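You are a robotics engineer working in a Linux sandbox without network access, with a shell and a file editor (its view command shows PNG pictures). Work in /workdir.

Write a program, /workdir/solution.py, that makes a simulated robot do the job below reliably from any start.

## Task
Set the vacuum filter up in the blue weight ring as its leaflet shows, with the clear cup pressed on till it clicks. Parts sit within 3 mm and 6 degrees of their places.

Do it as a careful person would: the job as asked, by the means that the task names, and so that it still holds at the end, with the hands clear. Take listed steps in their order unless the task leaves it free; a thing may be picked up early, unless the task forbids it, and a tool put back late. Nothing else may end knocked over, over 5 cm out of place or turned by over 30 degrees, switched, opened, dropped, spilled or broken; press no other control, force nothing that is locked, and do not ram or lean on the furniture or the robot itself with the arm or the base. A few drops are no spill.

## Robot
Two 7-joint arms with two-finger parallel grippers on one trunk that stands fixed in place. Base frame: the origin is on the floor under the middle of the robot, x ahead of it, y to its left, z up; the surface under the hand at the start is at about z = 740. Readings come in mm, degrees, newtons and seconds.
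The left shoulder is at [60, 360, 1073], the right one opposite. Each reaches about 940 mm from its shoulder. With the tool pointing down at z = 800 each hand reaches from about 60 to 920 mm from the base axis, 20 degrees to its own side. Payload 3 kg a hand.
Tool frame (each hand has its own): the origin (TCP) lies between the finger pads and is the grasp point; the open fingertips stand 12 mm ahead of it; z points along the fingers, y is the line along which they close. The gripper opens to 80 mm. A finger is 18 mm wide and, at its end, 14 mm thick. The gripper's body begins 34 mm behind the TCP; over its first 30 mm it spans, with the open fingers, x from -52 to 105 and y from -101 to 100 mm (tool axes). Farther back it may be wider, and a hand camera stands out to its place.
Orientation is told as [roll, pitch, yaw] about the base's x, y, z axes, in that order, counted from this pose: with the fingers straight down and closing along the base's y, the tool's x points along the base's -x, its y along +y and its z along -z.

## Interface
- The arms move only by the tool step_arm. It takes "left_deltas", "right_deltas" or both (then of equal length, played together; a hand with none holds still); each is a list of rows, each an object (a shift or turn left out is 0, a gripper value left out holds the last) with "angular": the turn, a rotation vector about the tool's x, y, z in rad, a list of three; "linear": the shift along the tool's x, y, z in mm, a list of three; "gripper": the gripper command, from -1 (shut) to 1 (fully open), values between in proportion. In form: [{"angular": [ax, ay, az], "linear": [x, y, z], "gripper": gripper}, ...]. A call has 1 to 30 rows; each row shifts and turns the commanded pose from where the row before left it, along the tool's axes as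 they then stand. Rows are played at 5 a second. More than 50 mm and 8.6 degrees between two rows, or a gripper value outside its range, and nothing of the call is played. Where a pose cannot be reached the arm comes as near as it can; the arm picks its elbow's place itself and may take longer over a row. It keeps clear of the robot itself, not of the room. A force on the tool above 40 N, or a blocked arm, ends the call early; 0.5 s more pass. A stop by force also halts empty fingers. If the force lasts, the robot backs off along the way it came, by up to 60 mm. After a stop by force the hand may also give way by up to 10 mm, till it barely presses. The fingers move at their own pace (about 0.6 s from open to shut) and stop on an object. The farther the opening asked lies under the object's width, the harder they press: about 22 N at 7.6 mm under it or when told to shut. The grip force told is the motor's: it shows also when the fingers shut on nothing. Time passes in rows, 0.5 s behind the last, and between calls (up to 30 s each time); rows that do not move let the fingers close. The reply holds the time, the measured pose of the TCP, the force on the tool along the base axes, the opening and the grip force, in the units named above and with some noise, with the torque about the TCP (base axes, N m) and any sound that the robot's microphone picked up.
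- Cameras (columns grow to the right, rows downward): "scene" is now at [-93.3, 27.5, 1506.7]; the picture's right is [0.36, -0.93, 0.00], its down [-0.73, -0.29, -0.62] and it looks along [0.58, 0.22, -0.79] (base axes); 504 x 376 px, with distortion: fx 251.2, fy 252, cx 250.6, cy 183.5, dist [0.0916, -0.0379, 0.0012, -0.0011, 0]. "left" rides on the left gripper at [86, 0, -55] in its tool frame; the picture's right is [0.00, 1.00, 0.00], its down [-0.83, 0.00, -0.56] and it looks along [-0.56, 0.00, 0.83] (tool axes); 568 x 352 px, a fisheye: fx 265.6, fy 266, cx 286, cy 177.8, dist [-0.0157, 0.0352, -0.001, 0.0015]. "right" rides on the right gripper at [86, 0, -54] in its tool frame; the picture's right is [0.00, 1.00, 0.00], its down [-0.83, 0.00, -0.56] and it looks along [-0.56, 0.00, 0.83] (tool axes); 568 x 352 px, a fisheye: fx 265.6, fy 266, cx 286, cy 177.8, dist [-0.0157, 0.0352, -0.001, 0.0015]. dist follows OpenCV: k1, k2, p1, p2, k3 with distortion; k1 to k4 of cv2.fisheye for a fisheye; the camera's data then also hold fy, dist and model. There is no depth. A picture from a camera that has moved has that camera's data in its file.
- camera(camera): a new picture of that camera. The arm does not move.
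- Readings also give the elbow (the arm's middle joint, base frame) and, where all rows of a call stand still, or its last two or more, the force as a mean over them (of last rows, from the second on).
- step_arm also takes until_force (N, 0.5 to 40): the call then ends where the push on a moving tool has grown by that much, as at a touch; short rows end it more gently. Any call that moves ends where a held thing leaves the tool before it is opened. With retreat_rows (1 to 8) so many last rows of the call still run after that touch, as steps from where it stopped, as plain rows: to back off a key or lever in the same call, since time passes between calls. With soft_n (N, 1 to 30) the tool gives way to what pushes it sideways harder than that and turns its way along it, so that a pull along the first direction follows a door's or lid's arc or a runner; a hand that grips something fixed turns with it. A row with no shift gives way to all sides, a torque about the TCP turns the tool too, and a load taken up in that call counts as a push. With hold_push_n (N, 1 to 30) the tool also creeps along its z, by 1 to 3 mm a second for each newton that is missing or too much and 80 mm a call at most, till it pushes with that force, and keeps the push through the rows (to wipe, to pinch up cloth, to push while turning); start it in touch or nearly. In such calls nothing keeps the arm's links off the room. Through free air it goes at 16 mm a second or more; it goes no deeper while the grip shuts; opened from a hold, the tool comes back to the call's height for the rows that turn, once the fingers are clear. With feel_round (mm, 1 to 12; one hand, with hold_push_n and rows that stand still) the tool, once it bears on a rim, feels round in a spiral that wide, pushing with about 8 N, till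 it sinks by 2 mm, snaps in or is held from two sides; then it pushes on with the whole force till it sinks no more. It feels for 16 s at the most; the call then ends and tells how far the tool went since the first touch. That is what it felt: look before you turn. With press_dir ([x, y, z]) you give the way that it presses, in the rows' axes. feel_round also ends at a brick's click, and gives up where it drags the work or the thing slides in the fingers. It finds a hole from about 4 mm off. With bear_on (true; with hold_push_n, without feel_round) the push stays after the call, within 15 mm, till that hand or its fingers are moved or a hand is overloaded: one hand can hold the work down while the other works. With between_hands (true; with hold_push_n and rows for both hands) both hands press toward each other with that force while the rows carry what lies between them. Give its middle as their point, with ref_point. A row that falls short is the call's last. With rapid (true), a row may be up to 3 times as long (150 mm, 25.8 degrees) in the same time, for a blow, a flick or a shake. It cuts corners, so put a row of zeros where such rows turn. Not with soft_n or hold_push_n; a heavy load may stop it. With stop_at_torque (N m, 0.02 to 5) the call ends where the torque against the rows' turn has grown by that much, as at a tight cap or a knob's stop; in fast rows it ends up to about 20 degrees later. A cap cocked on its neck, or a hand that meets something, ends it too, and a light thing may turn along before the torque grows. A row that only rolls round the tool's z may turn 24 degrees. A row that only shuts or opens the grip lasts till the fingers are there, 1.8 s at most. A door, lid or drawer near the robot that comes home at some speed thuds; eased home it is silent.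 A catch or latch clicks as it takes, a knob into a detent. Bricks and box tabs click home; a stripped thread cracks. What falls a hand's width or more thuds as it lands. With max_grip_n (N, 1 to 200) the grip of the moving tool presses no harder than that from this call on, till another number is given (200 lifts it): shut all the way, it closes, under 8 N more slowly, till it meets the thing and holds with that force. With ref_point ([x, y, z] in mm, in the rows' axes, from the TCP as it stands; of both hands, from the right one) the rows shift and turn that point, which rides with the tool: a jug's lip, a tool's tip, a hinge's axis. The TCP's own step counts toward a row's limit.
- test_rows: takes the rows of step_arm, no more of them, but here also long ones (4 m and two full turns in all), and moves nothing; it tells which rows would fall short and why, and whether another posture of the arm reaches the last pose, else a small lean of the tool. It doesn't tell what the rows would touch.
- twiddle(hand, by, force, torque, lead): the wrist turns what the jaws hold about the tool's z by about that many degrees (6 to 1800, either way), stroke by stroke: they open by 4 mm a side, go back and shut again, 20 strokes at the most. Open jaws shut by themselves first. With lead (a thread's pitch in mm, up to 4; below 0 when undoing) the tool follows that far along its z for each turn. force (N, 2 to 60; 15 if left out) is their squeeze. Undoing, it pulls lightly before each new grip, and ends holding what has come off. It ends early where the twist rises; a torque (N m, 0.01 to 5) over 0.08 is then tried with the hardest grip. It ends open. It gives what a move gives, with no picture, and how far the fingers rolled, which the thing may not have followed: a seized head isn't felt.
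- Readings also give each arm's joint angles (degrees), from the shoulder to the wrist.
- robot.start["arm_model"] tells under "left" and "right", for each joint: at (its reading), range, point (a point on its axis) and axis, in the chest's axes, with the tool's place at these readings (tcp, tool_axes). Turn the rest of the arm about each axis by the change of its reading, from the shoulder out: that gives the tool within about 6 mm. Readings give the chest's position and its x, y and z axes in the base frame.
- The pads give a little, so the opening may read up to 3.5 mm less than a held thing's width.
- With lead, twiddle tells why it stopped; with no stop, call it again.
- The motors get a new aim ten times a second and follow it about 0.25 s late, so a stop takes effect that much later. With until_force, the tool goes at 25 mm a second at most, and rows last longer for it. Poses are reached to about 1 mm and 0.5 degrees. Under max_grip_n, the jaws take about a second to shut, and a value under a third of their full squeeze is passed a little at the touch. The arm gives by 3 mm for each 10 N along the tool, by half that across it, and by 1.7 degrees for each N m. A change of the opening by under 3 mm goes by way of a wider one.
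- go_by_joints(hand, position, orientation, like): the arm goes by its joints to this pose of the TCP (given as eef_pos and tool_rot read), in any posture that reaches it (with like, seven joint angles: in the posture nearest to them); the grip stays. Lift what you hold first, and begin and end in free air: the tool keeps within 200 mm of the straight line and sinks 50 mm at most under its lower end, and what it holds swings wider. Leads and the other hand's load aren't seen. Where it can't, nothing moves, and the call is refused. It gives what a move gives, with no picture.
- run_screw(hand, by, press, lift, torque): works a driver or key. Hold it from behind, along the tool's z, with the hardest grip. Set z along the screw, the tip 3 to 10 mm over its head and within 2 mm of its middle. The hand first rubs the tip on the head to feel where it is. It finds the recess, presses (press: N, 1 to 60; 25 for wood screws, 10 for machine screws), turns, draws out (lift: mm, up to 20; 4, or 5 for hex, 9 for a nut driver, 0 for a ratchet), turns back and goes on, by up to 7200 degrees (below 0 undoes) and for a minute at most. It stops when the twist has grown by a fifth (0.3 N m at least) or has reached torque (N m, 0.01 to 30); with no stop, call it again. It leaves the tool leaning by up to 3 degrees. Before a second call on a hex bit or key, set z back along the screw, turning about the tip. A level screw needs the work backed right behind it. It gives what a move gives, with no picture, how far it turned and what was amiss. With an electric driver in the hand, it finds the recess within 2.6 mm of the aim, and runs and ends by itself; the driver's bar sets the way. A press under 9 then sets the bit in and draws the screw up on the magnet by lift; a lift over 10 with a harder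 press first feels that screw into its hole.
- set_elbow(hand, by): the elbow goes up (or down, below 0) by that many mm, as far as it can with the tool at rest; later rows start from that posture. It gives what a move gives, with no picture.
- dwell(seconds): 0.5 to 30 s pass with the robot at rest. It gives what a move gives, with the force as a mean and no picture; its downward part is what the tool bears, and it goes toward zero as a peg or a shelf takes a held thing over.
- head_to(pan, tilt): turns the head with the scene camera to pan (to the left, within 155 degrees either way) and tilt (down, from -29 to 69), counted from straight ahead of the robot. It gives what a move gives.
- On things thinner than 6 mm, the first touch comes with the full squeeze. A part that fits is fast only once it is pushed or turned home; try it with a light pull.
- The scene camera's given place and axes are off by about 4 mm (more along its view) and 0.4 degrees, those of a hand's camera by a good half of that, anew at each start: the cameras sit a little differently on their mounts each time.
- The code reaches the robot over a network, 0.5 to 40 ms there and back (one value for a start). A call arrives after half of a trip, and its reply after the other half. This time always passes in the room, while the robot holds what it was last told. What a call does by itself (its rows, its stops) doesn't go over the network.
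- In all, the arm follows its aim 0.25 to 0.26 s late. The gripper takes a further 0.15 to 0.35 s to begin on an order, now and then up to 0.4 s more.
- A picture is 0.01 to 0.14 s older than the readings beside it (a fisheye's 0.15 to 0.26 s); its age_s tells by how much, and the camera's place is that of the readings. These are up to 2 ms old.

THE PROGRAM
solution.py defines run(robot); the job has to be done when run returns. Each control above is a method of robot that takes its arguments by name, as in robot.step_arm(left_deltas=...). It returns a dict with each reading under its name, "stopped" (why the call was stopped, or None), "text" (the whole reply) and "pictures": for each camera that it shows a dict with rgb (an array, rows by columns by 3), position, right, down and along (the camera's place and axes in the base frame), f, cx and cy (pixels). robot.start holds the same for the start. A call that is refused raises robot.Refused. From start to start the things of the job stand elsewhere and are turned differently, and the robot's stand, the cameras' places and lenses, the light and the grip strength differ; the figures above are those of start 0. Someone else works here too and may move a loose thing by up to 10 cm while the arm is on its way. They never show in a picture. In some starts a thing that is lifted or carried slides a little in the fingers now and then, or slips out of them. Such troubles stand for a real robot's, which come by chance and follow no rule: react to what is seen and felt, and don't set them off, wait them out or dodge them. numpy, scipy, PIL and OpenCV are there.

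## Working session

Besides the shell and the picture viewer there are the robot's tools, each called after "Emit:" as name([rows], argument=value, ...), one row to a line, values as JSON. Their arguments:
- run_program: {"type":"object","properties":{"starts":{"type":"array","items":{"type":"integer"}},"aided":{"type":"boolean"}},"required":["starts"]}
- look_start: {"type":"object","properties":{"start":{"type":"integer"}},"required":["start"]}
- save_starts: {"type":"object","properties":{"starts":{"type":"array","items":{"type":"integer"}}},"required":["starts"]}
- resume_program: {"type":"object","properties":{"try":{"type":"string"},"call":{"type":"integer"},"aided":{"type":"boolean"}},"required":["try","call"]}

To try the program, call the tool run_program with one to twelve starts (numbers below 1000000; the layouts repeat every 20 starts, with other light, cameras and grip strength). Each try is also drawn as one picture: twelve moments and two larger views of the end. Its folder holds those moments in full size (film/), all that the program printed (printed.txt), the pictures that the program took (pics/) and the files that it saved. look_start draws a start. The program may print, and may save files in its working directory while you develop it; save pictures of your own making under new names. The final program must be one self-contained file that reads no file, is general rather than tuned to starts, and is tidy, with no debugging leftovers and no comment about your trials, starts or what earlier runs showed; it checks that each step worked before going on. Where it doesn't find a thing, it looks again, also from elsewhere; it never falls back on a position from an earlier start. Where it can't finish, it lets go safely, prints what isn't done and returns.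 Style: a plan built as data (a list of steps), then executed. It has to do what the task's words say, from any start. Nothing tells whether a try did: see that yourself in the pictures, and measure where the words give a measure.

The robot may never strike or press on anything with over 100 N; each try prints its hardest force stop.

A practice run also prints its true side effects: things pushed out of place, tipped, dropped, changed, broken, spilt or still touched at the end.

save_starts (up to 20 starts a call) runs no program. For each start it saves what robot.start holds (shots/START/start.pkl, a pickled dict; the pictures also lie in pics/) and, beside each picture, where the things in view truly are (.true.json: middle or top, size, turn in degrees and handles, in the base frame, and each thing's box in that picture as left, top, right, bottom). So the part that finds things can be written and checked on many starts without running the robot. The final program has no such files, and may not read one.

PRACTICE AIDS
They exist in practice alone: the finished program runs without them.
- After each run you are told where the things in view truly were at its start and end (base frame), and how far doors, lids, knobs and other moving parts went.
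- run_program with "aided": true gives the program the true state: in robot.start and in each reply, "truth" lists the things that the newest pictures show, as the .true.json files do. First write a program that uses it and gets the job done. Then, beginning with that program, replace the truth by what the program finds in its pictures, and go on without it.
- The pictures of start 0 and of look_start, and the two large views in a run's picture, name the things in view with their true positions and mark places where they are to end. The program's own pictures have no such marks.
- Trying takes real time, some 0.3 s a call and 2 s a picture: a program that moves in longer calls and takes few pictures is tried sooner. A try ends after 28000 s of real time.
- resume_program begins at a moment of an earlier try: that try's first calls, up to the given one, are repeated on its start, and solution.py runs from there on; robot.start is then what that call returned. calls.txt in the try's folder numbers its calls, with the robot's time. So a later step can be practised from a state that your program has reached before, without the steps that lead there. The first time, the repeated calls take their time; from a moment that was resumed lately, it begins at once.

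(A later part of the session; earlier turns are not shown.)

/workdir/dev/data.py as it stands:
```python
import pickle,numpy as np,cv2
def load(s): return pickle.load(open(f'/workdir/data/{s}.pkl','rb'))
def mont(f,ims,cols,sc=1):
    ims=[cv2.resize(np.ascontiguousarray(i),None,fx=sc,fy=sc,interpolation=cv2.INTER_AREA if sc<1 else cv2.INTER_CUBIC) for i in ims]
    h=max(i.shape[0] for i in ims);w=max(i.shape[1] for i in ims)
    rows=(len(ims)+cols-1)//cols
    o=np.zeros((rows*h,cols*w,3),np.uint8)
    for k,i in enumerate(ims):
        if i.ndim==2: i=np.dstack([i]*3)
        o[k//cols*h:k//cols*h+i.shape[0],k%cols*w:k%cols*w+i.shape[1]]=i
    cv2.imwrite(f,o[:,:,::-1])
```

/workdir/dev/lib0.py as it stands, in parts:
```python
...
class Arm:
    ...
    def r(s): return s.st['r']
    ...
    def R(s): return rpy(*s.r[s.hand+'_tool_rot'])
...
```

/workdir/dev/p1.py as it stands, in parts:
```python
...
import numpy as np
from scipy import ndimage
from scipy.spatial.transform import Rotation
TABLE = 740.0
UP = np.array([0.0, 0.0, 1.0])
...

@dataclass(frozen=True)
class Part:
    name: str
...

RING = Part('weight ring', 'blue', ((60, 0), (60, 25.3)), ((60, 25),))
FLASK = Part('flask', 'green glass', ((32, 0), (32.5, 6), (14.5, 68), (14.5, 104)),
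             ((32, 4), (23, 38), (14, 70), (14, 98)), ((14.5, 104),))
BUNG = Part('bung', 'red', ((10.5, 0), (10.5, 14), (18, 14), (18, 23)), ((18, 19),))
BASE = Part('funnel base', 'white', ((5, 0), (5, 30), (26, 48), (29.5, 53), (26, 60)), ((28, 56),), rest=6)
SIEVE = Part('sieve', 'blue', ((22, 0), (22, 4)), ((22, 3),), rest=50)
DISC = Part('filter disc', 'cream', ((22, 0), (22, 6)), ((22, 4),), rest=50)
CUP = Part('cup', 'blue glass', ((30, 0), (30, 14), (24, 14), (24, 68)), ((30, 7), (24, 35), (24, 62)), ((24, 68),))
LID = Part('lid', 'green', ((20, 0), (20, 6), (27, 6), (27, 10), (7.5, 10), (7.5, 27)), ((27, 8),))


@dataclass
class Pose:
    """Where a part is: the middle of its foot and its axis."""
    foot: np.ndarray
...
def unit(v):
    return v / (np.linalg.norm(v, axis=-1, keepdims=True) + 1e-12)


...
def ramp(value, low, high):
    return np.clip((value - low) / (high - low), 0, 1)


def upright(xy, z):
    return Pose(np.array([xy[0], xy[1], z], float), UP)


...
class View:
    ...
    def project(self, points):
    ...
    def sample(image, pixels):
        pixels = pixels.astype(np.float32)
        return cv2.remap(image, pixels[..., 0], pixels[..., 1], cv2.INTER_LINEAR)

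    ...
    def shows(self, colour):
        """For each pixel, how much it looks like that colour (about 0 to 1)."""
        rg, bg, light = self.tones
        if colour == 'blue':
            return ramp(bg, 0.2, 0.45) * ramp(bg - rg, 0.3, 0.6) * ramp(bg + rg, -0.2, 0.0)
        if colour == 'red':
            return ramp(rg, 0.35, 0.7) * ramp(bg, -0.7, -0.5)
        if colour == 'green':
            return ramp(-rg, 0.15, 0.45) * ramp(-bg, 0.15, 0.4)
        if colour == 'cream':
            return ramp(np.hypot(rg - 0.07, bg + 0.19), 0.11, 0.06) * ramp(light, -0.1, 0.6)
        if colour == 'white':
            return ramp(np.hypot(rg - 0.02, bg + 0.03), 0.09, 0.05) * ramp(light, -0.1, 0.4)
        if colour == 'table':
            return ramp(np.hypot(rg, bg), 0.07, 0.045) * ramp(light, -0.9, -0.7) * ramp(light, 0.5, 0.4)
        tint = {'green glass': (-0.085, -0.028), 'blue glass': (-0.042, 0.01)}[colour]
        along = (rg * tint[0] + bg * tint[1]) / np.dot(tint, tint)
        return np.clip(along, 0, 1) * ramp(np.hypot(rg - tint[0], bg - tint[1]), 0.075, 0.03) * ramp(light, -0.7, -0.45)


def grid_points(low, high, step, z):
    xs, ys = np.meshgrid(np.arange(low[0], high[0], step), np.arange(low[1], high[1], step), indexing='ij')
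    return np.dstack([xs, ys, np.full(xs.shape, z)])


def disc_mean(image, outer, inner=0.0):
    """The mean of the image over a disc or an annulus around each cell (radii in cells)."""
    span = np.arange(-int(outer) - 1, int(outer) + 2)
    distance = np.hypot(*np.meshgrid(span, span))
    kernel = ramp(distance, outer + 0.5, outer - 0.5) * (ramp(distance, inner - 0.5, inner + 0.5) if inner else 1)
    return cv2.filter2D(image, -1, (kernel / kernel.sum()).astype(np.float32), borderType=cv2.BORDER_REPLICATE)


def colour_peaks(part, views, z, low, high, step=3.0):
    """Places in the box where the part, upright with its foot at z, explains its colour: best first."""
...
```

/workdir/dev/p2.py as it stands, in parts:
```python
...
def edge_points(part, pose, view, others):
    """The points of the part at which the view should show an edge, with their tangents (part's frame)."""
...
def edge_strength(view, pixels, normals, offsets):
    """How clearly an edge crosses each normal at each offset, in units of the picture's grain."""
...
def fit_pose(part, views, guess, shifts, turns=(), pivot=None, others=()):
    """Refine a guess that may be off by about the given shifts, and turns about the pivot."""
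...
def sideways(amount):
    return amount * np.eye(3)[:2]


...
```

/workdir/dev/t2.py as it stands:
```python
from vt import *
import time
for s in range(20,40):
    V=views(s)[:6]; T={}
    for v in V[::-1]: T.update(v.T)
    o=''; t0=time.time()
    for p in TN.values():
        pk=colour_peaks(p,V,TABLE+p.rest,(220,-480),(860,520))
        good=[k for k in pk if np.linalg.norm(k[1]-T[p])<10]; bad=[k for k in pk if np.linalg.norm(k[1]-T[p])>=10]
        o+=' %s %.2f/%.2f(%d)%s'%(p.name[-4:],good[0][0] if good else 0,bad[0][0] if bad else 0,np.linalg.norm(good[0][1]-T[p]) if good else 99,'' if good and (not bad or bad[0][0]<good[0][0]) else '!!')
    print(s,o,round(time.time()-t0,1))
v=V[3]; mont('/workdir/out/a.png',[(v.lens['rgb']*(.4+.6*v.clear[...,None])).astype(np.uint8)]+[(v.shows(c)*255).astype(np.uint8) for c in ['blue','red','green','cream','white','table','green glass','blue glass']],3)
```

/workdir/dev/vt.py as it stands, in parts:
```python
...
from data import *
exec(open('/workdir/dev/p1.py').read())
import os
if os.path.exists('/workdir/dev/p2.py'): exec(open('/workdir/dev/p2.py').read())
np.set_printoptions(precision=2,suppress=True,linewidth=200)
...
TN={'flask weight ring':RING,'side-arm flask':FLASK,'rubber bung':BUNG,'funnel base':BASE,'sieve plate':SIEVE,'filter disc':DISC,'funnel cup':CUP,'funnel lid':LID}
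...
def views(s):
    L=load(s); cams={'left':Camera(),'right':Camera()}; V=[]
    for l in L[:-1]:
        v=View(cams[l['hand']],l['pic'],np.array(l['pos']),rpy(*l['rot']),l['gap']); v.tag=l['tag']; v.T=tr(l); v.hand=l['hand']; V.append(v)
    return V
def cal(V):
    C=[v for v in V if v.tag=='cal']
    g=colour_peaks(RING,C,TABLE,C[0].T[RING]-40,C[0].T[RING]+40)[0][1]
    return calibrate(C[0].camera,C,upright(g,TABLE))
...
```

View /workdir/out/a.png

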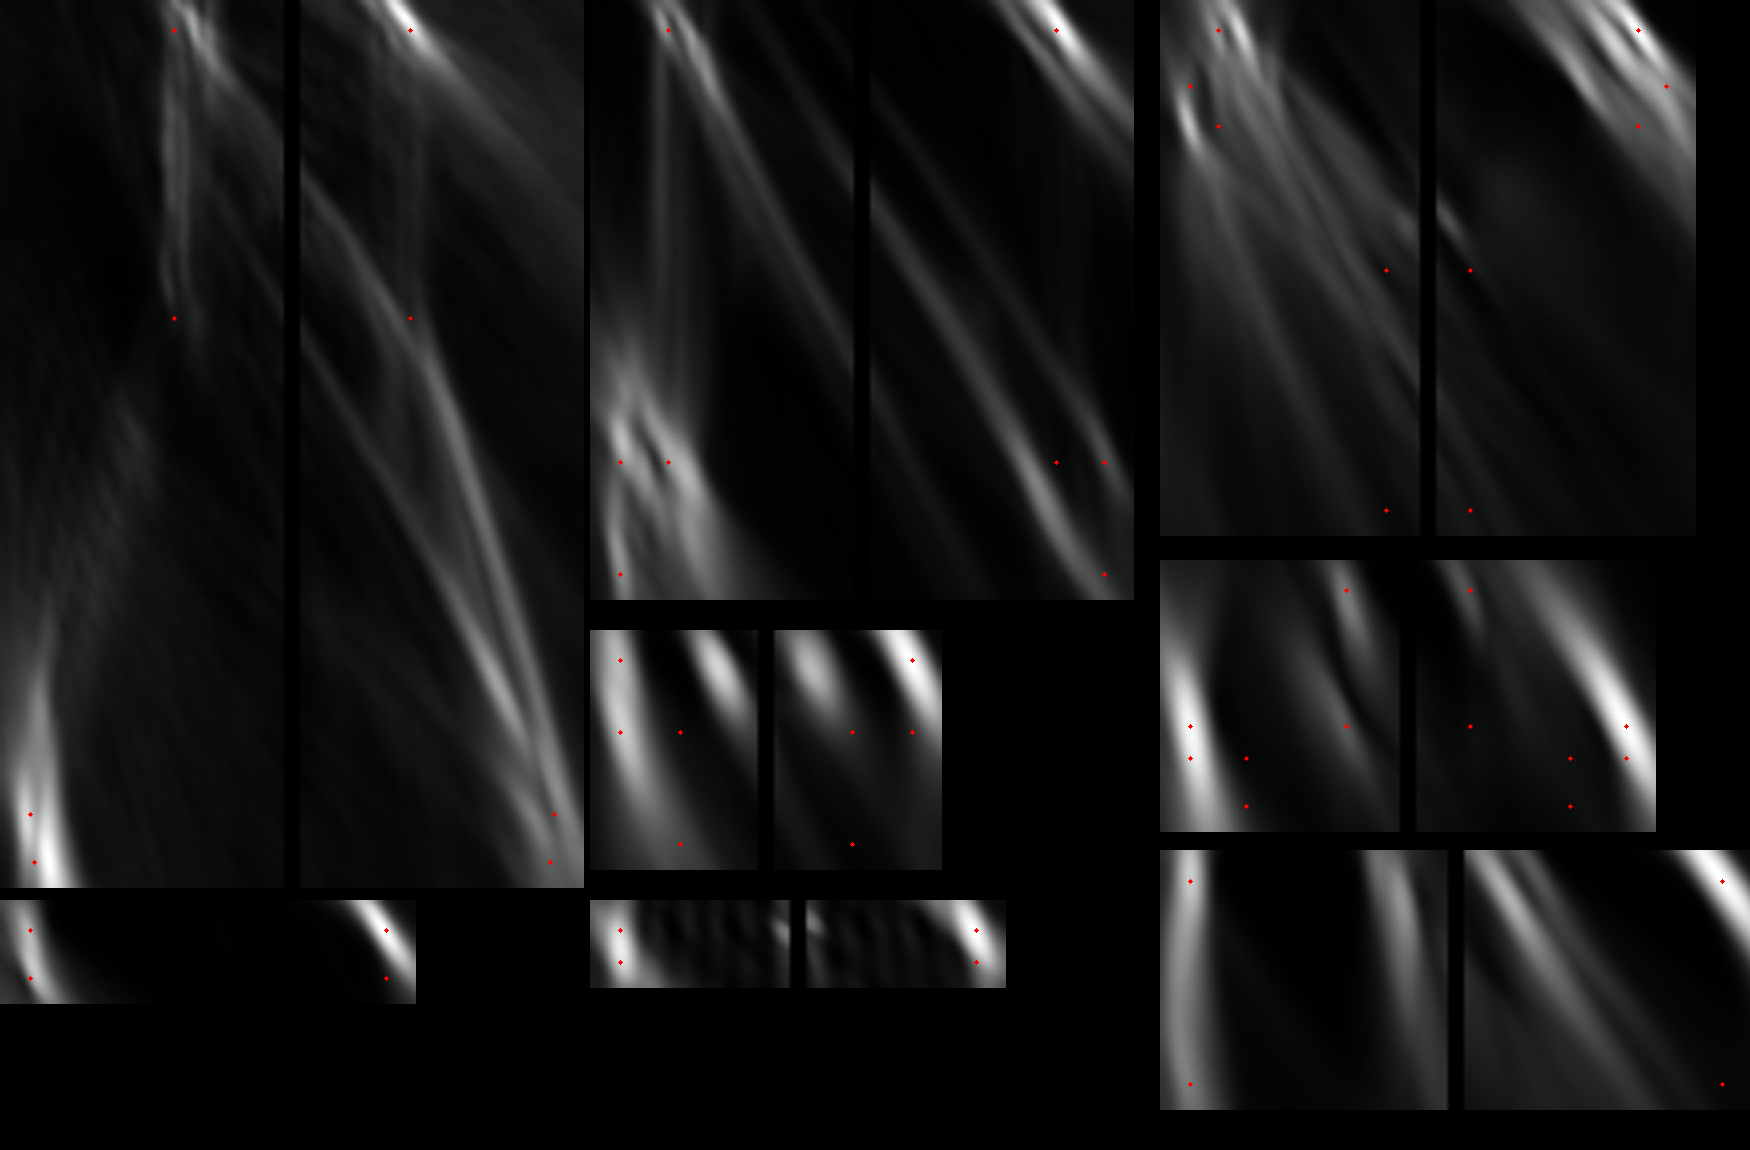

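```bash
cd /workdir && cat > dev/t6.py <<'E'
from vt import *
from dataclasses import replace
AL=[]
for s in range(20,40):
    V=views(s); cal(V); AL+=[v for v in V if v.camera is V[6].camera and v.tag!='survey']
def score(p0,p,VV):
    o=[]
    for v in VV:
        pose=upright(v.T[p0],TABLE+p.rest); P,T=edge_points(p,pose,v,())
        if len(P)<8: continue
        uv=v.project(pose.foot+P); n=unit(v.project(pose.foot+P+.1*T)-uv)[:,::-1]*[1,-1]
        o.append(np.log1p(edge_strength(v,uv,n,np.array([-.25,.25]))/4).mean(1))
    return np.concatenate(o).mean()
M={FLASK:(lambda a:(((a[0],0),(a[1],3),(a[1],a[2]),(a[3],a[4]),(a[3],a[5])),((a[6],a[7]),(a[8],a[9]))),[31,33,9,15.2,68,103,30.5,3,13,104]),
 CUP:(lambda a:(((a[0],a[7]),(a[0],a[1]),(a[2],a[3]),(a[2],a[4])),((a[2],a[4]),(a[5],a[4]),(a[6],a[8]))),[30,15.5,24.5,18,68,22,21.5,0,11.5]),
 BASE:(lambda a:(((5,0),(5,30),(24,46),(a[0],a[1]),(a[0],a[2]),(a[3],57),(a[3],a[4])),((a[5],a[6]),)),[30,49,52,26,59.5,23,59]),
 BUNG:(lambda a:(((10.5,0),(10.5,14),(a[0],a[1]),(a[0],a[2])),((a[3],a[4]),)),[18,14.5,22.5,5.5,22]),
 LID:(lambda a:(((20,0),(20,5),(a[0],a[1]),(a[0],a[2]),(7.5,10.5),(7.5,27)),()),[27,6,10]),
 DISC:(lambda a:(((a[0],a[1]),(a[0],a[2])),()),[22,0,5.5]),
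 SIEVE:(lambda a:(((a[0],a[1]),(a[0],a[2])),()),[22,0,3.5])}
for p0,(f,a) in M.items():
    VV=[v for v in AL if p0 in v.T and np.linalg.norm(v.eye-[*v.T[p0],TABLE+p0.rest+p0.height/2])<235][:45]
    a=np.array(a,float)
    def sc(a): pr,ri=f(a); return score(p0,replace(p0,profile=pr,rims=ri),VV)
    b=b0=sc(a)
    for st in (.8,.4,.4,.2):
        for i in range(len(a)):
            for d in (st,-st):
                c=a.copy(); c[i]+=d; q=sc(c)
                if q>b: a,b=c,q; break
    print(p0.name,len(VV),round(score(p0,p0,VV),3),round(b0,3),round(b,3),[tuple((round(float(r),1),round(float(h),1)) for r,h in x) for x in f(a)],flush=True)
E
cd dev; time python3 t6.py
```

```text
flask 43 0.684 0.737 0.779 [((30.6, 0.0), (32.6, 3.0), (32.6, 10.8), (14.8, 69.8), (14.8, 104.4)), ((30.5, 4.0), (14.4, 105.0))]
cup 45 1.048 1.012 1.043 [((29.6, 0.6), (29.6, 16.5), (24.5, 17.2), (24.5, 69.0)), ((24.5, 69.0), (22.4, 69.0), (21.5, 11.5))]
funnel base 34 1.441 1.757 1.819 [((5.0, 0.0), (5.0, 30.0), (24.0, 46.0), (29.4, 48.0), (29.4, 51.6), (26.6, 57.0), (26.6, 59.1)), ((22.8, 58.8),)]
bung 45 2.605 2.579 2.631 [((10.5, 0.0), (10.5, 14.0), (17.8, 14.7), (17.8, 23.1)), ((5.1, 21.6),)]
lid 45 2.793 2.793 2.86 [((20.0, 0.0), (20.0, 5.0), (26.6, 7.8), (26.6, 10.8), (7.5, 10.5), (7.5, 27.0)), ()]
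filter disc 45 1.806 1.82 1.95 [((21.6, 1.4), (21.6, 6.1)), ()]
sieve 45 2.749 2.768 2.83 [((22.0, 1.8), (22.0, 3.5)), ()]
real	2m38.109s
user	2m39.612s
sys	0m5.244s
```

```bash
cd /workdir && python3 - <<'E'
import re
s=open('dev/p1.py').read()
a=s.index("RING = Part("); b=s.index("@dataclass\nclass Pose")
s=s[:a]+'''RING = Part('weight ring', 'blue', ((60, 0), (60, 25.3)), ((60, 25),))
FLASK = Part('flask', 'green glass', ((30.6, 0), (32.6, 3), (32.6, 10.5), (14.8, 69.5), (14.8, 104)),
             ((32, 4), (23, 38), (14, 70), (14, 98)), ((30.5, 4), (14.4, 104)))
BUNG = Part('bung', 'red', ((10.5, 0), (10.5, 14.5), (17.8, 14.5), (17.8, 23)), ((18, 19),), ((5.2, 22),))
BASE = Part('funnel base', 'white', ((5, 0), (5, 30), (24, 46), (29.5, 48), (29.5, 51.6), (26.4, 57), (26.4, 59.4)),
            ((28, 55),), ((22.8, 59),), rest=6)
SIEVE = Part('sieve', 'blue', ((21, 0), (21.9, 1), (21.9, 3.7)), ((22, 3),), rest=50)
DISC = Part('filter disc', 'cream', ((21, 0), (21.7, 1.2), (21.7, 6)), ((22, 4),), rest=50)
CUP = Part('cup', 'blue glass', ((29.7, 0), (29.7, 16), (24.5, 16.5), (24.5, 68.4)),
           ((30, 7), (24, 35), (24, 62)), ((24.5, 68.4), (21.5, 11.5)))
LID = Part('lid', 'green', ((20, 0), (20, 6.5), (26.7, 6.5), (26.7, 10.5), (7.5, 10.5), (7.5, 27)), ((27, 8),))


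'''+s[b:]
open('dev/p1.py','w').write(s)
E
cat > dev/t7.py <<'E'
from vt import *
import time
ims=[]
for s in range(20,40):
    V=views(s); T={}
    for v in V[5::-1]: T.update(v.T)
    o=''; t0=time.time()
    for p in (FLASK,BASE,CUP):
        pk=colour_peaks(p,V[:6],TABLE+p.rest,(220,-480),(860,520))
        res=[]
        for k,(c,xy) in enumerate(pk[:12 if p is CUP else 4]):
            f=fit_pose(p,V[:6],upright(xy,TABLE+p.rest),sideways(4)); res.append((round(f.support,2),round(c,2),k,np.linalg.norm(f.pose.foot[:2]-T[p])<8,f.points))
        res.sort(reverse=True)
        g=[r for r in res if r[3]]; b=[r for r in res if not r[3]]
        o+=' | %s %s vs %s'%(p.name[-4:],g and g[0][:3],b and b[0][:3])
    print(s,o,round(time.time()-t0,1))
    f=cal(V); o=''
    for v in V[10:]:
        p=TN[v.tag]
        if p not in v.T: continue
        f=fit_pose(p,[v],upright(v.T[p]+[2,-2],TABLE+p.rest),sideways(3))
        o+=' %s %.2f %s'%(p.name[-4:],f.support,np.round(f.pose.foot[:2]-v.T[p],1))
    print('      ',o)
E
cd dev; time python3 t7.py
```

```text
20  | lask (0.43, 0.54, 0) vs (0.27, 0.16, 1) | base (0.66, 0.51, 0) vs (0.3, 0.32, 2) | cup (0.6, 0.4, 0) vs (0.29, 0.16, 2) 8.8
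        lask 0.53 [ 1.  -1.2] cup 0.83 [-0.3 -0.2] bung 0.94 [-0.3 -0.2] lid 1.00 [ 0.2 -0.2] base 0.92 [-0.3 -0.3] disc 0.76 [-0.4  0.4]
21  | lask (0.41, 0.52, 0) vs (0.28, 0.14, 2) | base (0.53, 0.43, 0) vs (0.28, 0.3, 1) | cup (0.49, 0.19, 1) vs (0.25, 0.18, 2) 7.8
        lask 0.68 [-0.3  0.1] cup 0.89 [-0.4 -0.3] bung 0.98 [-0.6  0. ] lid 1.00 [-0.2  0. ] base 0.88 [-0.3 -0.3] disc 0.86 [-0.3  0.2]
22  | lask (0.4, 0.5, 0) vs (0.27, 0.11, 3) | base (0.47, 0.38, 0) vs (0.31, 0.38, 1) | cup (0.53, 0.33, 0) vs (0.21, 0.1, 2) 7.3
        lask 0.67 [ 0.5 -0.5] cup 0.89 [0.4 0.2] bung 0.99 [ 0.2 -0.2] lid 0.99 [ 0.5 -0.4] disc 0.88 [-0.   0.7]
23  | lask (0.48, 0.55, 0) vs (0.25, 0.14, 3) | base (0.55, 0.38, 2) vs (0.31, 0.4, 1) | cup [] vs (0.28, 0.1, 4) 7.4
        lask 0.71 [-0.5 -0.5] cup 0.90 [-0.2 -0. ] bung 0.98 [-0.2 -0.2] lid 0.98 [ 0.2 -0.1] base 0.94 [-0.2  0.2] disc 0.86 [-0.6  0.1]
24  | lask (0.37, 0.51, 0) vs (0.27, 0.17, 1) | base (0.51, 0.39, 0) vs (0.24, 0.29, 2) | cup (0.52, 0.38, 0) vs (0.2, 0.07, 7) 7.7
        lask 0.73 [0.6 0.2] cup 0.91 [ 0.  -0.2] bung 0.98 [ 0.7 -0.1] lid 0.99 [-0.   0.6] base 0.93 [0.2 0.4] disc 0.70 [ 0.2 -0.2]
25  | lask (0.4, 0.5, 0) vs (0.29, 0.15, 2) | base (0.42, 0.37, 0) vs (0.27, 0.08, 3) | cup (0.52, 0.31, 0) vs (0.22, 0.1, 5) 7.6
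        lask 0.59 [1.2 0.2] cup 0.89 [-0.1  0. ] bung 0.98 [0.1 0. ] lid 0.99 [-0.1  0.3] base 0.94 [ 0.1 -0.1] disc 0.89 [-0.2 -0.3]
26  | lask (0.48, 0.52, 0) vs (0.13, 0.14, 3) | base (0.66, 0.42, 0) vs (0.21, 0.11, 3) | cup (0.56, 0.48, 0) vs (0.17, 0.07, 2) 7.9
        lask 0.64 [-0.2  0. ] bung 0.99 [0.6 0.1] lid 0.99 [-0.1  0.6] base 0.91 [ 0.4 -0.3] disc 0.79 [0.4 0.3]
27  | lask (0.48, 0.5, 0) vs (0.07, 0.12, 3) | base (0.53, 0.43, 0) vs (0.3, 0.3, 1) | cup (0.55, 0.34, 0) vs (0.22, 0.07, 6) 8.2
        lask 0.64 [ 0.4 -0.1] cup 0.88 [-0.1  0.1] bung 0.99 [0.4 0.4] lid 0.99 [ 0.2 -0.1] disc 0.88 [-0.2  0.6]
28  | lask (0.43, 0.55, 0) vs (0.26, 0.07, 3) | base (0.61, 0.43, 0) vs (0.28, 0.25, 2) | cup (0.61, 0.37, 0) vs (0.24, 0.16, 1) 8.2
        lask 0.69 [-0. -1.] bung 0.97 [ 0.3 -0.8] lid 1.00 [-0.3 -0.6] base 0.92 [-0.2  0.1] disc 0.89 [ 0.3 -0.1]
29  | lask (0.48, 0.54, 0) vs (0.24, 0.16, 1) | base (0.61, 0.48, 0) vs (0.3, 0.3, 2) | cup (0.63, 0.41, 0) vs (0.24, 0.1, 4) 9.3
        lask 0.56 [1.4 0.4] cup 0.84 [-0.3 -0.7] bung 0.98 [-0.   0.2] lid 1.00 [-0.3 -0.3] base 0.96 [ 0.1 -0.2] disc 0.84 [0.4 0.2]
30  | lask (0.43, 0.53, 0) vs (0.26, 0.14, 2) | base (0.46, 0.39, 0) vs (0.27, 0.28, 2) | cup (0.51, 0.33, 0) vs (0.24, 0.08, 7) 9.0
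        lask 0.65 [-0.6 -0.1] cup 0.85 [ 0.4 -0. ] bung 0.97 [ 0.1 -0.3] lid 1.00 [-0.7  0.3] base 0.93 [-0.8 -0.2] disc 0.90 [-0.6 -0.2]
31  | lask (0.45, 0.47, 0) vs (0.25, 0.07, 3) | base (0.54, 0.44, 0) vs (0.26, 0.35, 1) | cup (0.52, 0.35, 0) vs (0.22, 0.04, 11) 9.3
        lask 0.54 [ 0.6 -0.3] cup 0.87 [0.  0.1] bung 0.98 [ 0.1 -0.4] lid 0.99 [0.6 0.1] base 0.94 [0.3 0. ] disc 0.88 [ 0.  -0.3]
32  | lask (0.5, 0.38, 0) vs (0.24, 0.18, 1) | base (0.58, 0.47, 0) vs (0.34, 0.24, 3) | cup (0.64, 0.37, 0) vs (0.3, 0.1, 2) 8.0
        lask 0.67 [ 0.3 -0.1] cup 0.88 [-0.2 -0.4] bung 0.98 [-0.3  0.4] lid 0.99 [ 0.2 -0.3] disc 0.92 [-0.4  0.2]
33  | lask (0.47, 0.51, 0) vs (0.26, 0.13, 2) | base (0.45, 0.33, 0) vs (0.3, 0.15, 2) | cup (0.49, 0.37, 0) vs (0.25, 0.09, 3) 8.8
        lask 0.73 [ 1.1 -0.3] cup 0.82 [0.4 0.4] bung 1.00 [-0.2  0.5] lid 0.99 [-0.2 -0.1] base 0.89 [-0. -0.] disc 0.72 [ 0.2 -0.1]
34  | lask (0.37, 0.58, 0) vs (0.26, 0.18, 1) | base (0.59, 0.33, 0) vs (0.28, 0.2, 2) | cup (0.51, 0.39, 0) vs (0.21, 0.06, 8) 8.9
        lask 0.65 [0.8 0.7] cup 0.89 [ 0.3 -0.2] bung 0.97 [-0.2  0.4] base 0.91 [0.3 0.6] disc 0.73 [ 0.1 -0.4]
35  | lask (0.39, 0.46, 0) vs (0.25, 0.18, 1) | base (0.57, 0.48, 0) vs (0.25, 0.26, 2) | cup (0.53, 0.44, 0) vs (0.23, 0.13, 2) 9.2
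        lask 0.64 [0.2 0.1] cup 0.85 [ 0.1 -0.5] bung 0.98 [-0.2 -0.4] lid 0.99 [ 0.8 -0. ] base 0.95 [0.5 0.4] disc 0.80 [0.9 0.3]
36  | lask (0.45, 0.5, 0) vs (0.23, 0.15, 1) | base (0.48, 0.44, 0) vs (0.3, 0.34, 3) | cup (0.49, 0.22, 1) vs (0.24, 0.13, 3) 8.7
        lask 0.59 [0.8 0.2] cup 0.88 [ 0.2 -0.5] bung 0.98 [-0.2  0.1] lid 1.00 [0.1 0.1] base 0.93 [-0.2 -0.6] disc 0.82 [-0.1 -0.1]
37  | lask (0.41, 0.5, 0) vs (0.24, 0.13, 2) | base (0.57, 0.44, 0) vs (0.28, 0.3, 3) | cup (0.61, 0.12, 2) vs (0.29, 0.11, 5) 8.7
        lask 0.68 [ 0. -0.] cup 0.83 [-0.1 -0.1] bung 0.98 [-0.3  0.4] lid 0.99 [0.3 0.1] disc 0.92 [0.2 0.4]
38  | lask (0.51, 0.48, 0) vs (0.09, 0.21, 1) | base (0.64, 0.51, 0) vs (0.3, 0.26, 3) | cup (0.6, 0.25, 0) vs (0.3, 0.09, 2) 9.1
        lask 0.67 [ 0.3 -0.4] cup 0.89 [-0.5  0. ] bung 0.99 [ 0.  -0.5] lid 0.99 [ 0.  -0.3] base 0.91 [-0.8 -0.2] disc 0.72 [-0.3 -0.3]
39  | lask (0.45, 0.44, 0) vs (0.23, 0.19, 1) | base (0.65, 0.48, 0) vs (0.32, 0.29, 3) | cup (0.67, 0.35, 0) vs (0.26, 0.13, 1) 10.3
        lask 0.69 [0.4 0.2] cup 0.90 [-0.4 -0. ] bung 0.97 [-0.  -0.3] lid 0.98 [-0.   0.2] base 0.94 [-0.8  0.2] disc 0.89 [-0.5  0.4]
real	3m26.353s
user	5m16.337s
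sys	0m2.253s
```

```bash
cd /workdir && python3 - <<'E'
s=open('dev/p1.py').read()
a=s.index("def disc_mean(")
s=s[:a]+'''def disc_mean(image, outer, inner=-1.0, order=0):
    """The mean of an image over a disc or an annulus around each cell (radii in cells).

    With order 2 the image holds doubled gradient angles, and the mean tells how well they run round the cell.
    """
    span = np.arange(-int(outer) - 1, int(outer) + 2)
    spoke = span[:, None] + 1j * span
    kernel = ramp(abs(spoke), outer + 0.5, outer - 0.5) * ramp(abs(spoke), inner - 0.5, inner + 0.5)
    kernel = kernel / kernel.sum() * np.exp(-1j * order * np.angle(spoke))
    return signal.fftconvolve(image, kernel if order else kernel.real, 'same').real


def likely_places(part, views, z, low, high, step=2.5):
    """Places in the box where the colours and round edges suit the part, upright with its foot at z: best first."""
    border = int(part.radius / step) + 5
    low, high = np.subtract(low, border * step), np.add(high, border * step)
    total = weight = 0.0
    for view in views:
        shown = view.shows(part.colour).astype(np.float32)
        seen, score = [], 0.0
        for radius, height in part.probes:
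            pixels = view.project(grid_points(low, high, step, z + height))
            clear = view.sample(view.clear, pixels)
            layer = view.sample(shown, pixels) * clear
            if not seen:
                band = (radius + 12) / step, (radius + 4) / step
                score = -disc_mean(layer, *band) / (disc_mean(clear, *band) + 0.02)
            seen.append(disc_mean(clear, radius / step))
            slopes = np.gradient(view.sample(view.tones[2], pixels))
            doubled = (slopes[0] + 1j * slopes[1]) ** 2
            rounded = disc_mean(clear * doubled / (abs(doubled) + 2e-4), radius / step + 0.7, radius / step - 0.7, 2)
            inside = disc_mean(layer, (radius - 1) / step) / (seen[-1] + 0.02)
            score = score + (inside + ndimage.maximum_filter(rounded, 2)) / len(part.probes)
        trust = ramp(np.mean(seen, axis=0), 0.6, 0.95)
        total, weight = total + trust * score, weight + trust
    score = total / np.maximum(weight, 1.0)
    best = (score == ndimage.maximum_filter(score, 13)) & (score > 0.1)
    cells = border + np.argwhere(best[border:-border, border:-border])
    return sorted(((float(score[tuple(cell)]), low + step * cell) for cell in cells), key=lambda place: -place[0])
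'''
s=s.replace("from scipy import ndimage","from scipy import ndimage, signal")
s=s.replace("((32, 4), (23, 38), (14, 70), (14, 98))","((32, 5), (23, 38), (14.5, 102))").replace("((30, 7), (24, 35), (24, 62))","((29.5, 12), (24, 67))").replace("((28, 55),)","((29, 51), (26, 59))")
open('dev/p1.py','w').write(s)
E
sed -i 's/colour_peaks/likely_places/g' dev/vt.py dev/t2.py dev/t7.py; sed -i '$d' dev/t2.py; cd dev; python3 t2.py
```

```text
20  ring 1.59/0.66(1) lask 0.89/0.48(2) bung 1.65/0.81(3) base 1.33/0.81(0) ieve 1.71/0.95(2) disc 1.62/0.65(2) cup 0.96/0.49(2) lid 1.85/0.71(1) 4.4
21  ring 1.66/0.44(2) lask 0.87/0.44(2) bung 1.73/0.81(3) base 1.20/0.69(2) ieve 1.70/1.08(3) disc 1.48/0.69(3) cup 0.80/0.50(2) lid 1.82/0.85(3) 4.2
22  ring 1.58/0.75(1) lask 0.85/0.45(4) bung 1.73/0.75(3) base 1.18/0.80(1) ieve 1.58/0.91(3) disc 1.45/0.66(4) cup 1.07/0.48(1) lid 1.78/0.76(0) 4.4
23  ring 1.65/0.40(2) lask 0.95/0.43(0) bung 1.67/0.77(1) base 1.10/0.81(0) ieve 1.63/1.25(1) disc 1.43/0.63(1) cup 0.77/0.51(2) lid 1.83/1.00(0) 5.1
24  ring 1.70/0.52(1) lask 0.86/0.46(4) bung 1.67/0.82(1) base 1.15/0.72(3) ieve 1.61/1.09(1) disc 1.47/0.63(0) cup 0.93/0.57(2) lid 1.81/0.86(2) 5.6
25  ring 1.68/0.45(1) lask 0.81/0.46(2) bung 1.62/0.75(2) base 1.09/0.59(0) ieve 1.57/1.14(2) disc 1.39/0.66(1) cup 0.99/0.57(2) lid 1.74/0.88(2) 5.2
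26  ring 1.57/0.50(5) lask 0.90/0.41(4) bung 1.74/0.70(2) base 1.17/0.66(3) ieve 1.68/0.95(5) disc 1.57/0.68(4) cup 0.98/0.45(2) lid 1.76/0.78(3) 5.2
27  ring 1.69/0.47(3) lask 0.87/0.40(1) bung 1.65/0.68(4) base 1.25/0.72(3) ieve 1.52/0.89(3) disc 1.52/0.70(3) cup 0.89/0.53(3) lid 1.71/0.77(3) 5.2
28  ring 1.59/0.52(4) lask 0.89/0.38(6) bung 1.69/0.90(5) base 1.18/0.81(3) ieve 1.63/0.93(2) disc 1.51/0.64(2) cup 0.96/0.43(4) lid 1.80/0.80(2) 5.2
29  ring 1.60/0.51(0) lask 0.85/0.43(2) bung 1.76/0.73(1) base 1.25/0.77(1) ieve 1.69/0.93(1) disc 1.59/0.60(2) cup 0.98/0.48(1) lid 1.65/0.71(2) 4.8
30  ring 1.61/0.44(2) lask 0.86/0.52(3) bung 1.71/0.76(1) base 1.15/0.79(0) ieve 1.70/1.22(1) disc 1.54/0.70(1) cup 0.90/0.54(3) lid 1.82/0.92(3) 5.2
31  ring 1.73/0.54(3) lask 0.79/0.43(0) bung 1.65/0.76(4) base 1.20/0.75(0) ieve 1.54/1.23(3) disc 1.50/0.60(2) cup 0.84/0.49(2) lid 1.82/0.95(2) 5.1
32  ring 1.67/0.83(2) lask 0.77/0.53(4) bung 1.79/0.83(1) base 1.26/0.76(2) ieve 1.68/0.91(1) disc 1.50/0.63(1) cup 1.00/0.49(1) lid 1.83/0.81(1) 4.9
33  ring 1.56/0.74(3) lask 0.86/0.41(1) bung 1.70/0.69(2) base 1.09/0.69(1) ieve 1.45/0.91(3) disc 1.41/0.63(4) cup 0.88/0.51(1) lid 1.81/0.77(2) 4.5
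34  ring 1.71/0.41(2) lask 0.96/0.44(1) bung 1.67/0.70(1) base 1.00/0.64(4) ieve 1.52/1.10(3) disc 1.47/0.63(2) cup 1.04/0.51(1) lid 1.78/1.01(3) 4.2
35  ring 1.79/0.56(1) lask 0.78/0.43(1) bung 1.70/0.83(2) base 1.23/0.73(0) ieve 1.68/1.27(0) disc 1.61/0.64(1) cup 1.00/0.54(1) lid 1.85/0.80(1) 5.1
36  ring 1.64/0.43(3) lask 0.88/0.50(2) bung 1.72/0.83(1) base 1.13/0.86(3) ieve 1.51/1.22(3) disc 1.56/0.62(3) cup 0.83/0.50(3) lid 1.88/1.00(4) 4.9
37  ring 1.69/0.45(5) lask 0.84/0.50(2) bung 1.68/0.77(2) base 1.20/0.83(2) ieve 1.62/0.94(2) disc 1.60/0.65(4) cup 0.81/0.54(1) lid 1.83/0.90(2) 4.8
38  ring 1.69/0.63(4) lask 0.90/0.43(3) bung 1.72/0.72(2) base 1.31/0.82(3) ieve 1.73/0.95(3) disc 1.62/0.65(3) cup 0.92/0.48(1) lid 1.73/0.78(1) 4.4
39  ring 1.67/0.49(4) lask 0.78/0.46(1) bung 1.76/0.78(2) base 1.24/0.74(2) ieve 1.62/0.92(2) disc 1.56/0.59(4) cup 0.94/0.47(0) lid 1.80/0.81(1) 4.4
```

```bash
cd /workdir && cat > dev/t8.py <<'E'
from vt import *
for s in (23,36):
    V=views(s); cal(V); L=load(s)
    t=[t for l in L[:6] for t in l['truth'] if t['name']=='vacuum filter leaflet'][0]
    a=np.radians(t['yaw']+90); ex=np.array([np.cos(a),np.sin(a),0]); ey=np.array([-ex[1],ex[0],0]); c=np.array([*t['centre'][:2],740])
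    best=[]
    VV=[v for v in V if v.camera is V[6].camera][:10]
    for off in np.arange(-110,-80,3):
      for lean in range(10,50,2):
        u,w=np.meshgrid(np.arange(-200,200,3.),np.arange(10,230,3.))
        P=c+off*ex+u[...,None]*ey+w[...,None]*(UP+np.tan(np.radians(lean))*ex)
        S=[];W=[]
        for v in VV:
            q=v.project(P); im=v.sample(v.tones[2],q); S.append(im-cv2.GaussianBlur(im,(0,0),6)); W.append(v.sample(v.clear,q)>.99)
        S=np.array(S)*W; best.append(((S.sum(0)**2-(S**2).sum(0)).sum()/((np.sum(W,0)-1).clip(0)*(S**2).sum(0)).sum(),off,lean))
    print(sorted(best)[::-1][:3])
names={}
for s in range(20,40):
    for l in load(s)[:6]:
        for t in l['truth']: names[t['name']]=(t['size'],t['foot_top_z'])
print({k:v for k,v in names.items() if v[1][1]>780})
E
cd dev; python3 t8.py
```

```text
[(np.float64(0.9639359261846108), np.int64(-98), 30), (np.float64(0.9629385442337265), np.int64(-101), 30), (np.float64(0.9575251139657499), np.int64(-101), 32)]
[(np.float64(0.9366739706904257), np.int64(-101), 30), (np.float64(0.9350039240559377), np.int64(-98), 28), (np.float64(0.9340719288447644), np.int64(-98), 30)]Traceback (most recent call last):
  File "/workdir/dev/t8.py", line 20, in <module>
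    for t in l['truth']: names[t['name']]=(t['size'],t['foot_top_z'])
                                           ~^^^^^^^^
KeyError: 'size'
```

```bash
cd /workdir && cat > dev/p3.py <<'E'


# ------------------------------------------------------------------------------ what is in the way

class Clutter:
    """The things on the table that are no parts of the filter, as a field of distances."""
    LOW, HIGH, STEP = np.array([100.0, -700.0]), np.array([1000.0, 700.0]), 5.0
    SIDE_HEIGHT, LEAFLET_HEIGHT, LEAFLET_SLOPE = 90, 280, 1.8

    def __init__(self, views, places):
        cells = grid_points(self.LOW, self.HIGH, self.STEP, TABLE)
        self.heights = self._carve(views, cells)
        for part, pose in places.items():
            distance = np.linalg.norm(cells[..., :2] - pose.foot[:2], axis=-1)
            own, below = (58, 40) if part.rest else (part.radius + 14, 0)
            self.heights[distance < own] = np.minimum(self.heights[distance < own], below)
        self._lean_leaflets(views, cells)
        levels = np.arange(0, self.LEAFLET_HEIGHT + 60, self.STEP)
        self.distances = self.STEP * ndimage.distance_transform_edt(levels >= self.heights[..., None])

    def _carve(self, views, cells):
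        """Each cell stands as high as no view sees bare table through it."""
        bare = [cv2.erode((view.shows('table') * view.clear).astype(np.float32), np.ones((3, 3))) for view in views]
        heights, standing = np.zeros(cells.shape[:2]), np.ones(cells.shape[:2], bool)
        for height in range(3, self.SIDE_HEIGHT, 6):
            for view, mask in zip(views, bare):
                standing &= view.sample(mask, view.project(cells + height * UP)) < 0.5
            standing = ndimage.binary_closing(standing, iterations=2) & (heights >= height - 3)
            heights[standing] = height + 3
        open_table = ndimage.binary_opening(heights == 0, iterations=4)
        heights[~np.maximum.accumulate(open_table, axis=0)] = 0
        return heights * ndimage.binary_opening(heights > 0)

    def _lean_leaflets(self, views, cells):
        """Wide white things that hide the table behind them are leaflets, which lean back."""
        white = [view.sample((view.shows('paper') * view.clear).astype(np.float32), view.project(cells)) for view in views]
        paper = (np.sum(white, axis=0) > 0.6 * np.sum([view.sample(view.clear, view.project(cells)) for view in views], axis=0))
        paper = ndimage.binary_closing(paper & (self.heights >= self.SIDE_HEIGHT), iterations=3)
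        behind = np.maximum.accumulate(ndimage.binary_opening(paper, np.ones((8, 20))), axis=0)
        rise = np.minimum(self.LEAFLET_SLOPE * self.STEP * np.cumsum(behind, axis=0), self.LEAFLET_HEIGHT)
        rise = ndimage.maximum_filter1d(rise, 9, axis=1)
        self.heights = np.where(behind, rise, np.maximum(rise, self.heights))

    def distance(self, points):
        cells = (points - [*self.LOW, TABLE]) / self.STEP
        return ndimage.map_coordinates(self.distances, np.moveaxis(cells, -1, 0), order=1, mode='nearest')
E
python3 - <<'E'
s=open('/workdir/dev/p1.py').read()
s=s.replace("""        if colour == 'table':""","""        if colour == 'paper':
            return ramp(np.hypot(rg - 0.03, bg + 0.06), 0.12, 0.08) * ramp(light, -0.05, 0.15)
        if colour == 'table':""")
open('/workdir/dev/p1.py','w').write(s)
s=open('/workdir/dev/vt.py').read()
s=s.replace("if os.path.exists('/workdir/dev/p2.py'): exec(open('/workdir/dev/p2.py').read())","for _p in '23': exec(open(f'/workdir/dev/p{_p}.py').read())")
open('/workdir/dev/vt.py','w').write(s)
E
cat > dev/t9.py <<'E'
from vt import *
import time
ims=[]
for s in map(int,sys.argv[1:]):
    V=views(s)[:6]; T={}; TT={}
    for v in V[::-1]: T.update(v.T)
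    for l in load(s)[:6]:
        for t in l['truth']: TT[t['name']+str(t['centre'])]=t
    t0=time.time(); c=Clutter(V,{p:upright(x,TABLE+p.rest) for p,x in T.items()}); print(time.time()-t0)
    im=cv2.applyColorMap(np.clip(c.heights*1.6,0,255).astype(np.uint8),cv2.COLORMAP_TURBO)[:,:,::-1]
    im=cv2.resize(im,None,fx=2,fy=2,interpolation=cv2.INTER_NEAREST)
    for t in TT.values():
        if 'size' not in t or 'yaw' not in t: continue
        a=np.radians(t['yaw']); R=np.array([[np.cos(a),-np.sin(a)],[np.sin(a),np.cos(a)]])
        q=(np.array([[1,1],[1,-1],[-1,-1],[-1,1]])*t['size'][:2]/2)@R.T+t['centre'][:2]
        cv2.polylines(im,[((q-c.LOW)/2.5+.5)[:,::-1].round().astype(np.int32)],True,(255,255,255),1)
    ims.append(im[::-1,::-1])
mont('/workdir/out/a.png',ims,3)
E
cd dev; python3 t9.py 20 23 26 28 31 33 34 36 38
```

```text
1.7213079929351807
1.4380865097045898
1.367081642150879
1.3094804286956787
1.7564334869384766
1.8620972633361816
1.6662847995758057
1.662583351135254
1.5156314373016357
```

View /workdir/out/a.png

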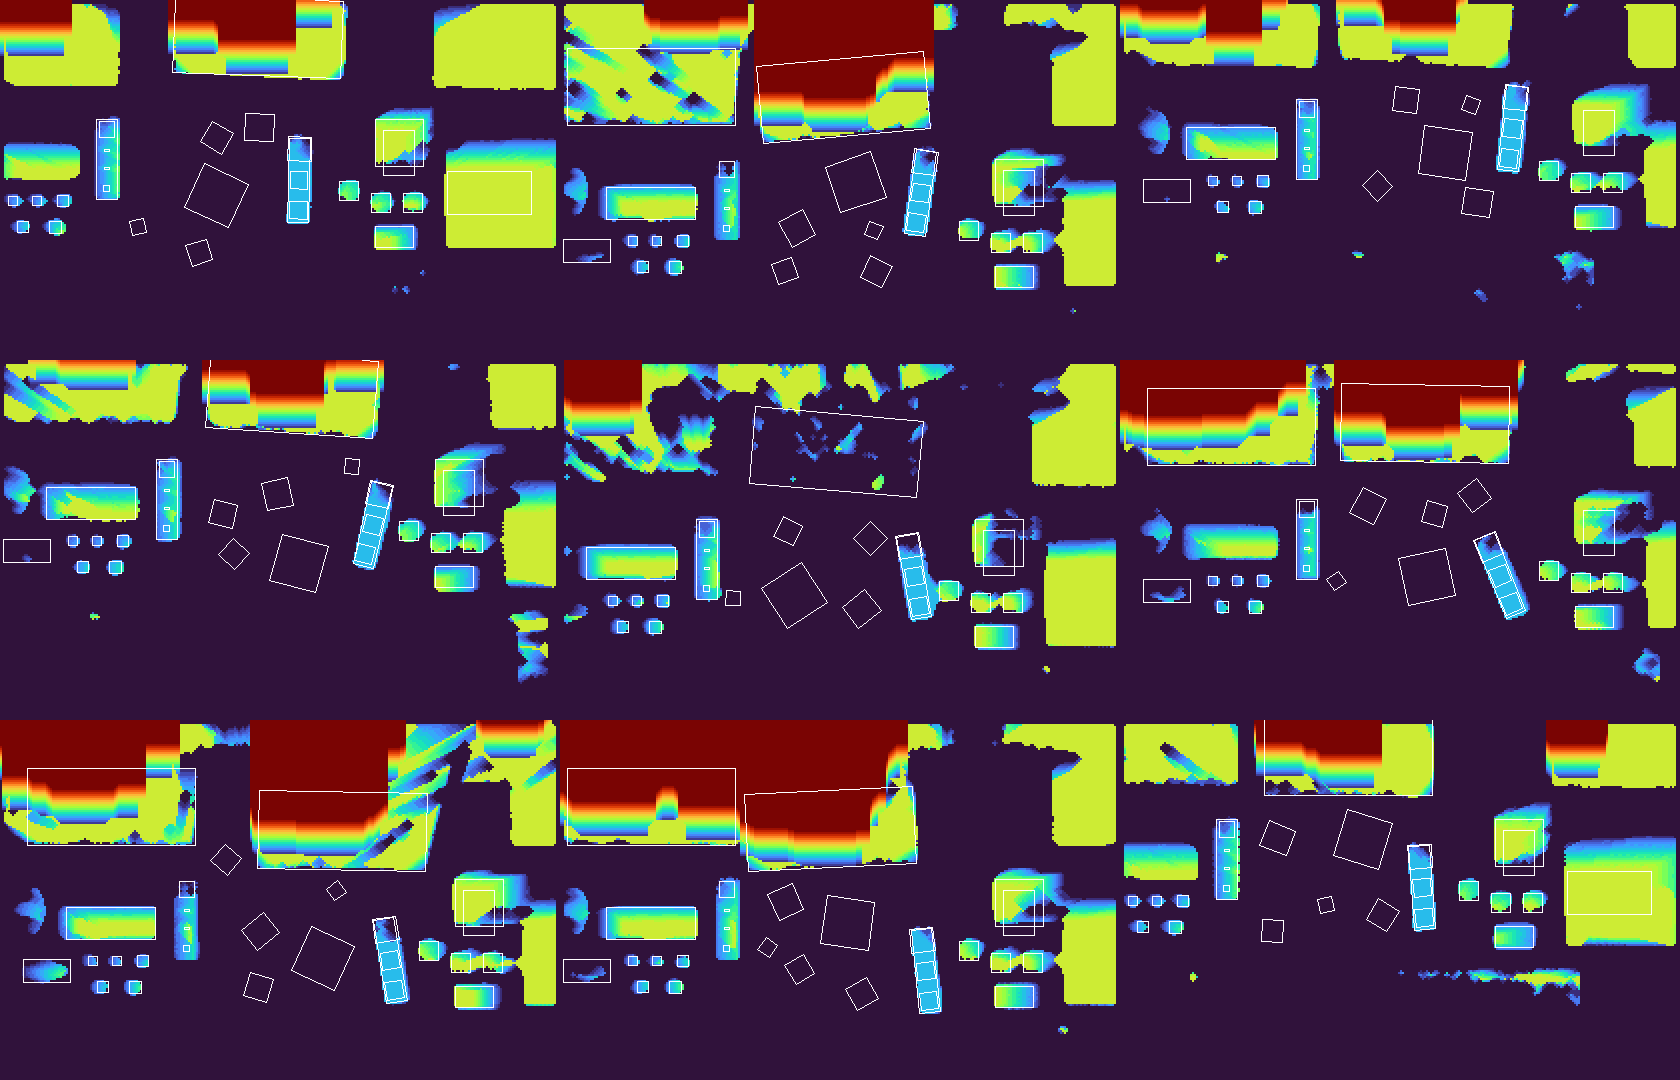

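```bash
cd /workdir && cat > dev/p3.py <<'E'


# ------------------------------------------------------------------------------ what is in the way

class Clutter:
    """The things on the table that are no parts of the filter, as a field of distances."""
    LOW, HIGH, STEP = np.array([100.0, -700.0]), np.array([1000.0, 700.0]), 5.0
    TALLEST, LEAFLET_WIDTH, LEAFLET_SLOPE = 280, 300, 1.8

    def __init__(self, views, places):
        cells = grid_points(self.LOW, self.HIGH, self.STEP, TABLE)
        self.heights = self._carve(views, cells, [pose.foot for pose in places.values()])
        for part, pose in places.items():
            reach, ground = (58, 40) if part.rest else (part.radius + 14, 0)
            own = np.linalg.norm(cells[..., :2] - pose.foot[:2], axis=-1) < reach
            self.heights[own] = np.minimum(self.heights[own], ground)
        self._lean_leaflets()
        levels = np.arange(0, self.TALLEST + 60, self.STEP)
        self.distances = self.STEP * ndimage.distance_transform_edt(levels >= self.heights[..., None])

    @staticmethod
    def _bare_table(view, spots):
        """The smooth grey regions of the picture that lie around the given spots."""
        light = cv2.GaussianBlur(view.tones[2], (0, 0), 0.7)
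        smooth = (view.shows('table') * view.clear > 0.5) & (np.hypot(*np.gradient(light)) < 0.022)
        regions, count = ndimage.label(ndimage.binary_opening(smooth, iterations=2))
        around = np.array([grid_points(spot[:2] - 80, spot[:2] + 80, 8, TABLE) for spot in spots]).reshape(-1, 3)
        hits = np.bincount(ndimage.map_coordinates(regions, view.project(around).T[::-1], order=0), minlength=count + 1)
        hits[0] = 0
        return (hits > 0.3 * hits.max())[regions].astype(np.float32)

    def _carve(self, views, cells, spots):
        """Each cell stands as high as no view sees bare table through it."""
        bare = [cv2.dilate(self._bare_table(view, spots), np.ones((3, 3))) for view in views]
        heights, standing = np.zeros(cells.shape[:2]), np.ones(cells.shape[:2], bool)
        for height in range(4, self.TALLEST, 8):
            points = (cells[standing] + height * UP).T
            seen = [ndimage.map_coordinates(mask, view.project(points.T).T[::-1], order=0) for view, mask in zip(views, bare)]
            standing[standing] = np.sum(seen, axis=0) == 0
            heights[standing] = height + 4
        heights[~np.maximum.accumulate(ndimage.binary_opening(heights == 0, iterations=4), axis=0)] = 0
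        return heights * ndimage.binary_opening(heights > 0)

    def _lean_leaflets(self):
        """Very wide things are leaflets, which lean back from their front edge."""
        things, _ = ndimage.label(self.heights > 0)
        for number, (_, across) in enumerate(ndimage.find_objects(things), 1):
            if (across.stop - across.start) * self.STEP > self.LEAFLET_WIDTH:
                depth = ndimage.maximum_filter1d(np.cumsum(things == number, axis=0), 9, axis=1) * self.STEP
                self.heights = np.where(things == number, np.minimum(self.heights, self.LEAFLET_SLOPE * depth), self.heights)

    def distance(self, points):
        cells = (points - [*self.LOW, TABLE]) / self.STEP
        return ndimage.map_coordinates(self.distances, np.moveaxis(cells, -1, 0), order=1, mode='nearest')
E
python3 - <<'E'
s=open('/workdir/dev/p1.py').read()
s=s.replace("""        if colour == 'paper':
            return ramp(np.hypot(rg - 0.03, bg + 0.06), 0.12, 0.08) * ramp(light, -0.05, 0.15)
""","")
open('/workdir/dev/p1.py','w').write(s)
E
cd dev; python3 t9.py 20 23 26 28 31 33 34 36 38 | tail -1
```

```text
2.125840902328491Traceback (most recent call last):
  File "/workdir/dev/t9.py", line 9, in <module>
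    t0=time.time(); c=Clutter(V,{p:upright(x,TABLE+p.rest) for p,x in T.items()}); print(time.time()-t0)
                      ~~~~~~~^^^^^^^^^^^^^^^^^^^^^^^^^^^^^^^^^^^^^^^^^^^^^^^^^^^^
  File "<string>", line 12, in __init__
  File "<string>", line 34, in _carve
  File "<string>", line 27, in _bare_table
ValueError: setting an array element with a sequence. The requested array has an inhomogeneous shape after 1 dimensions. The detected shape was (8,) + inhomogeneous part.
```

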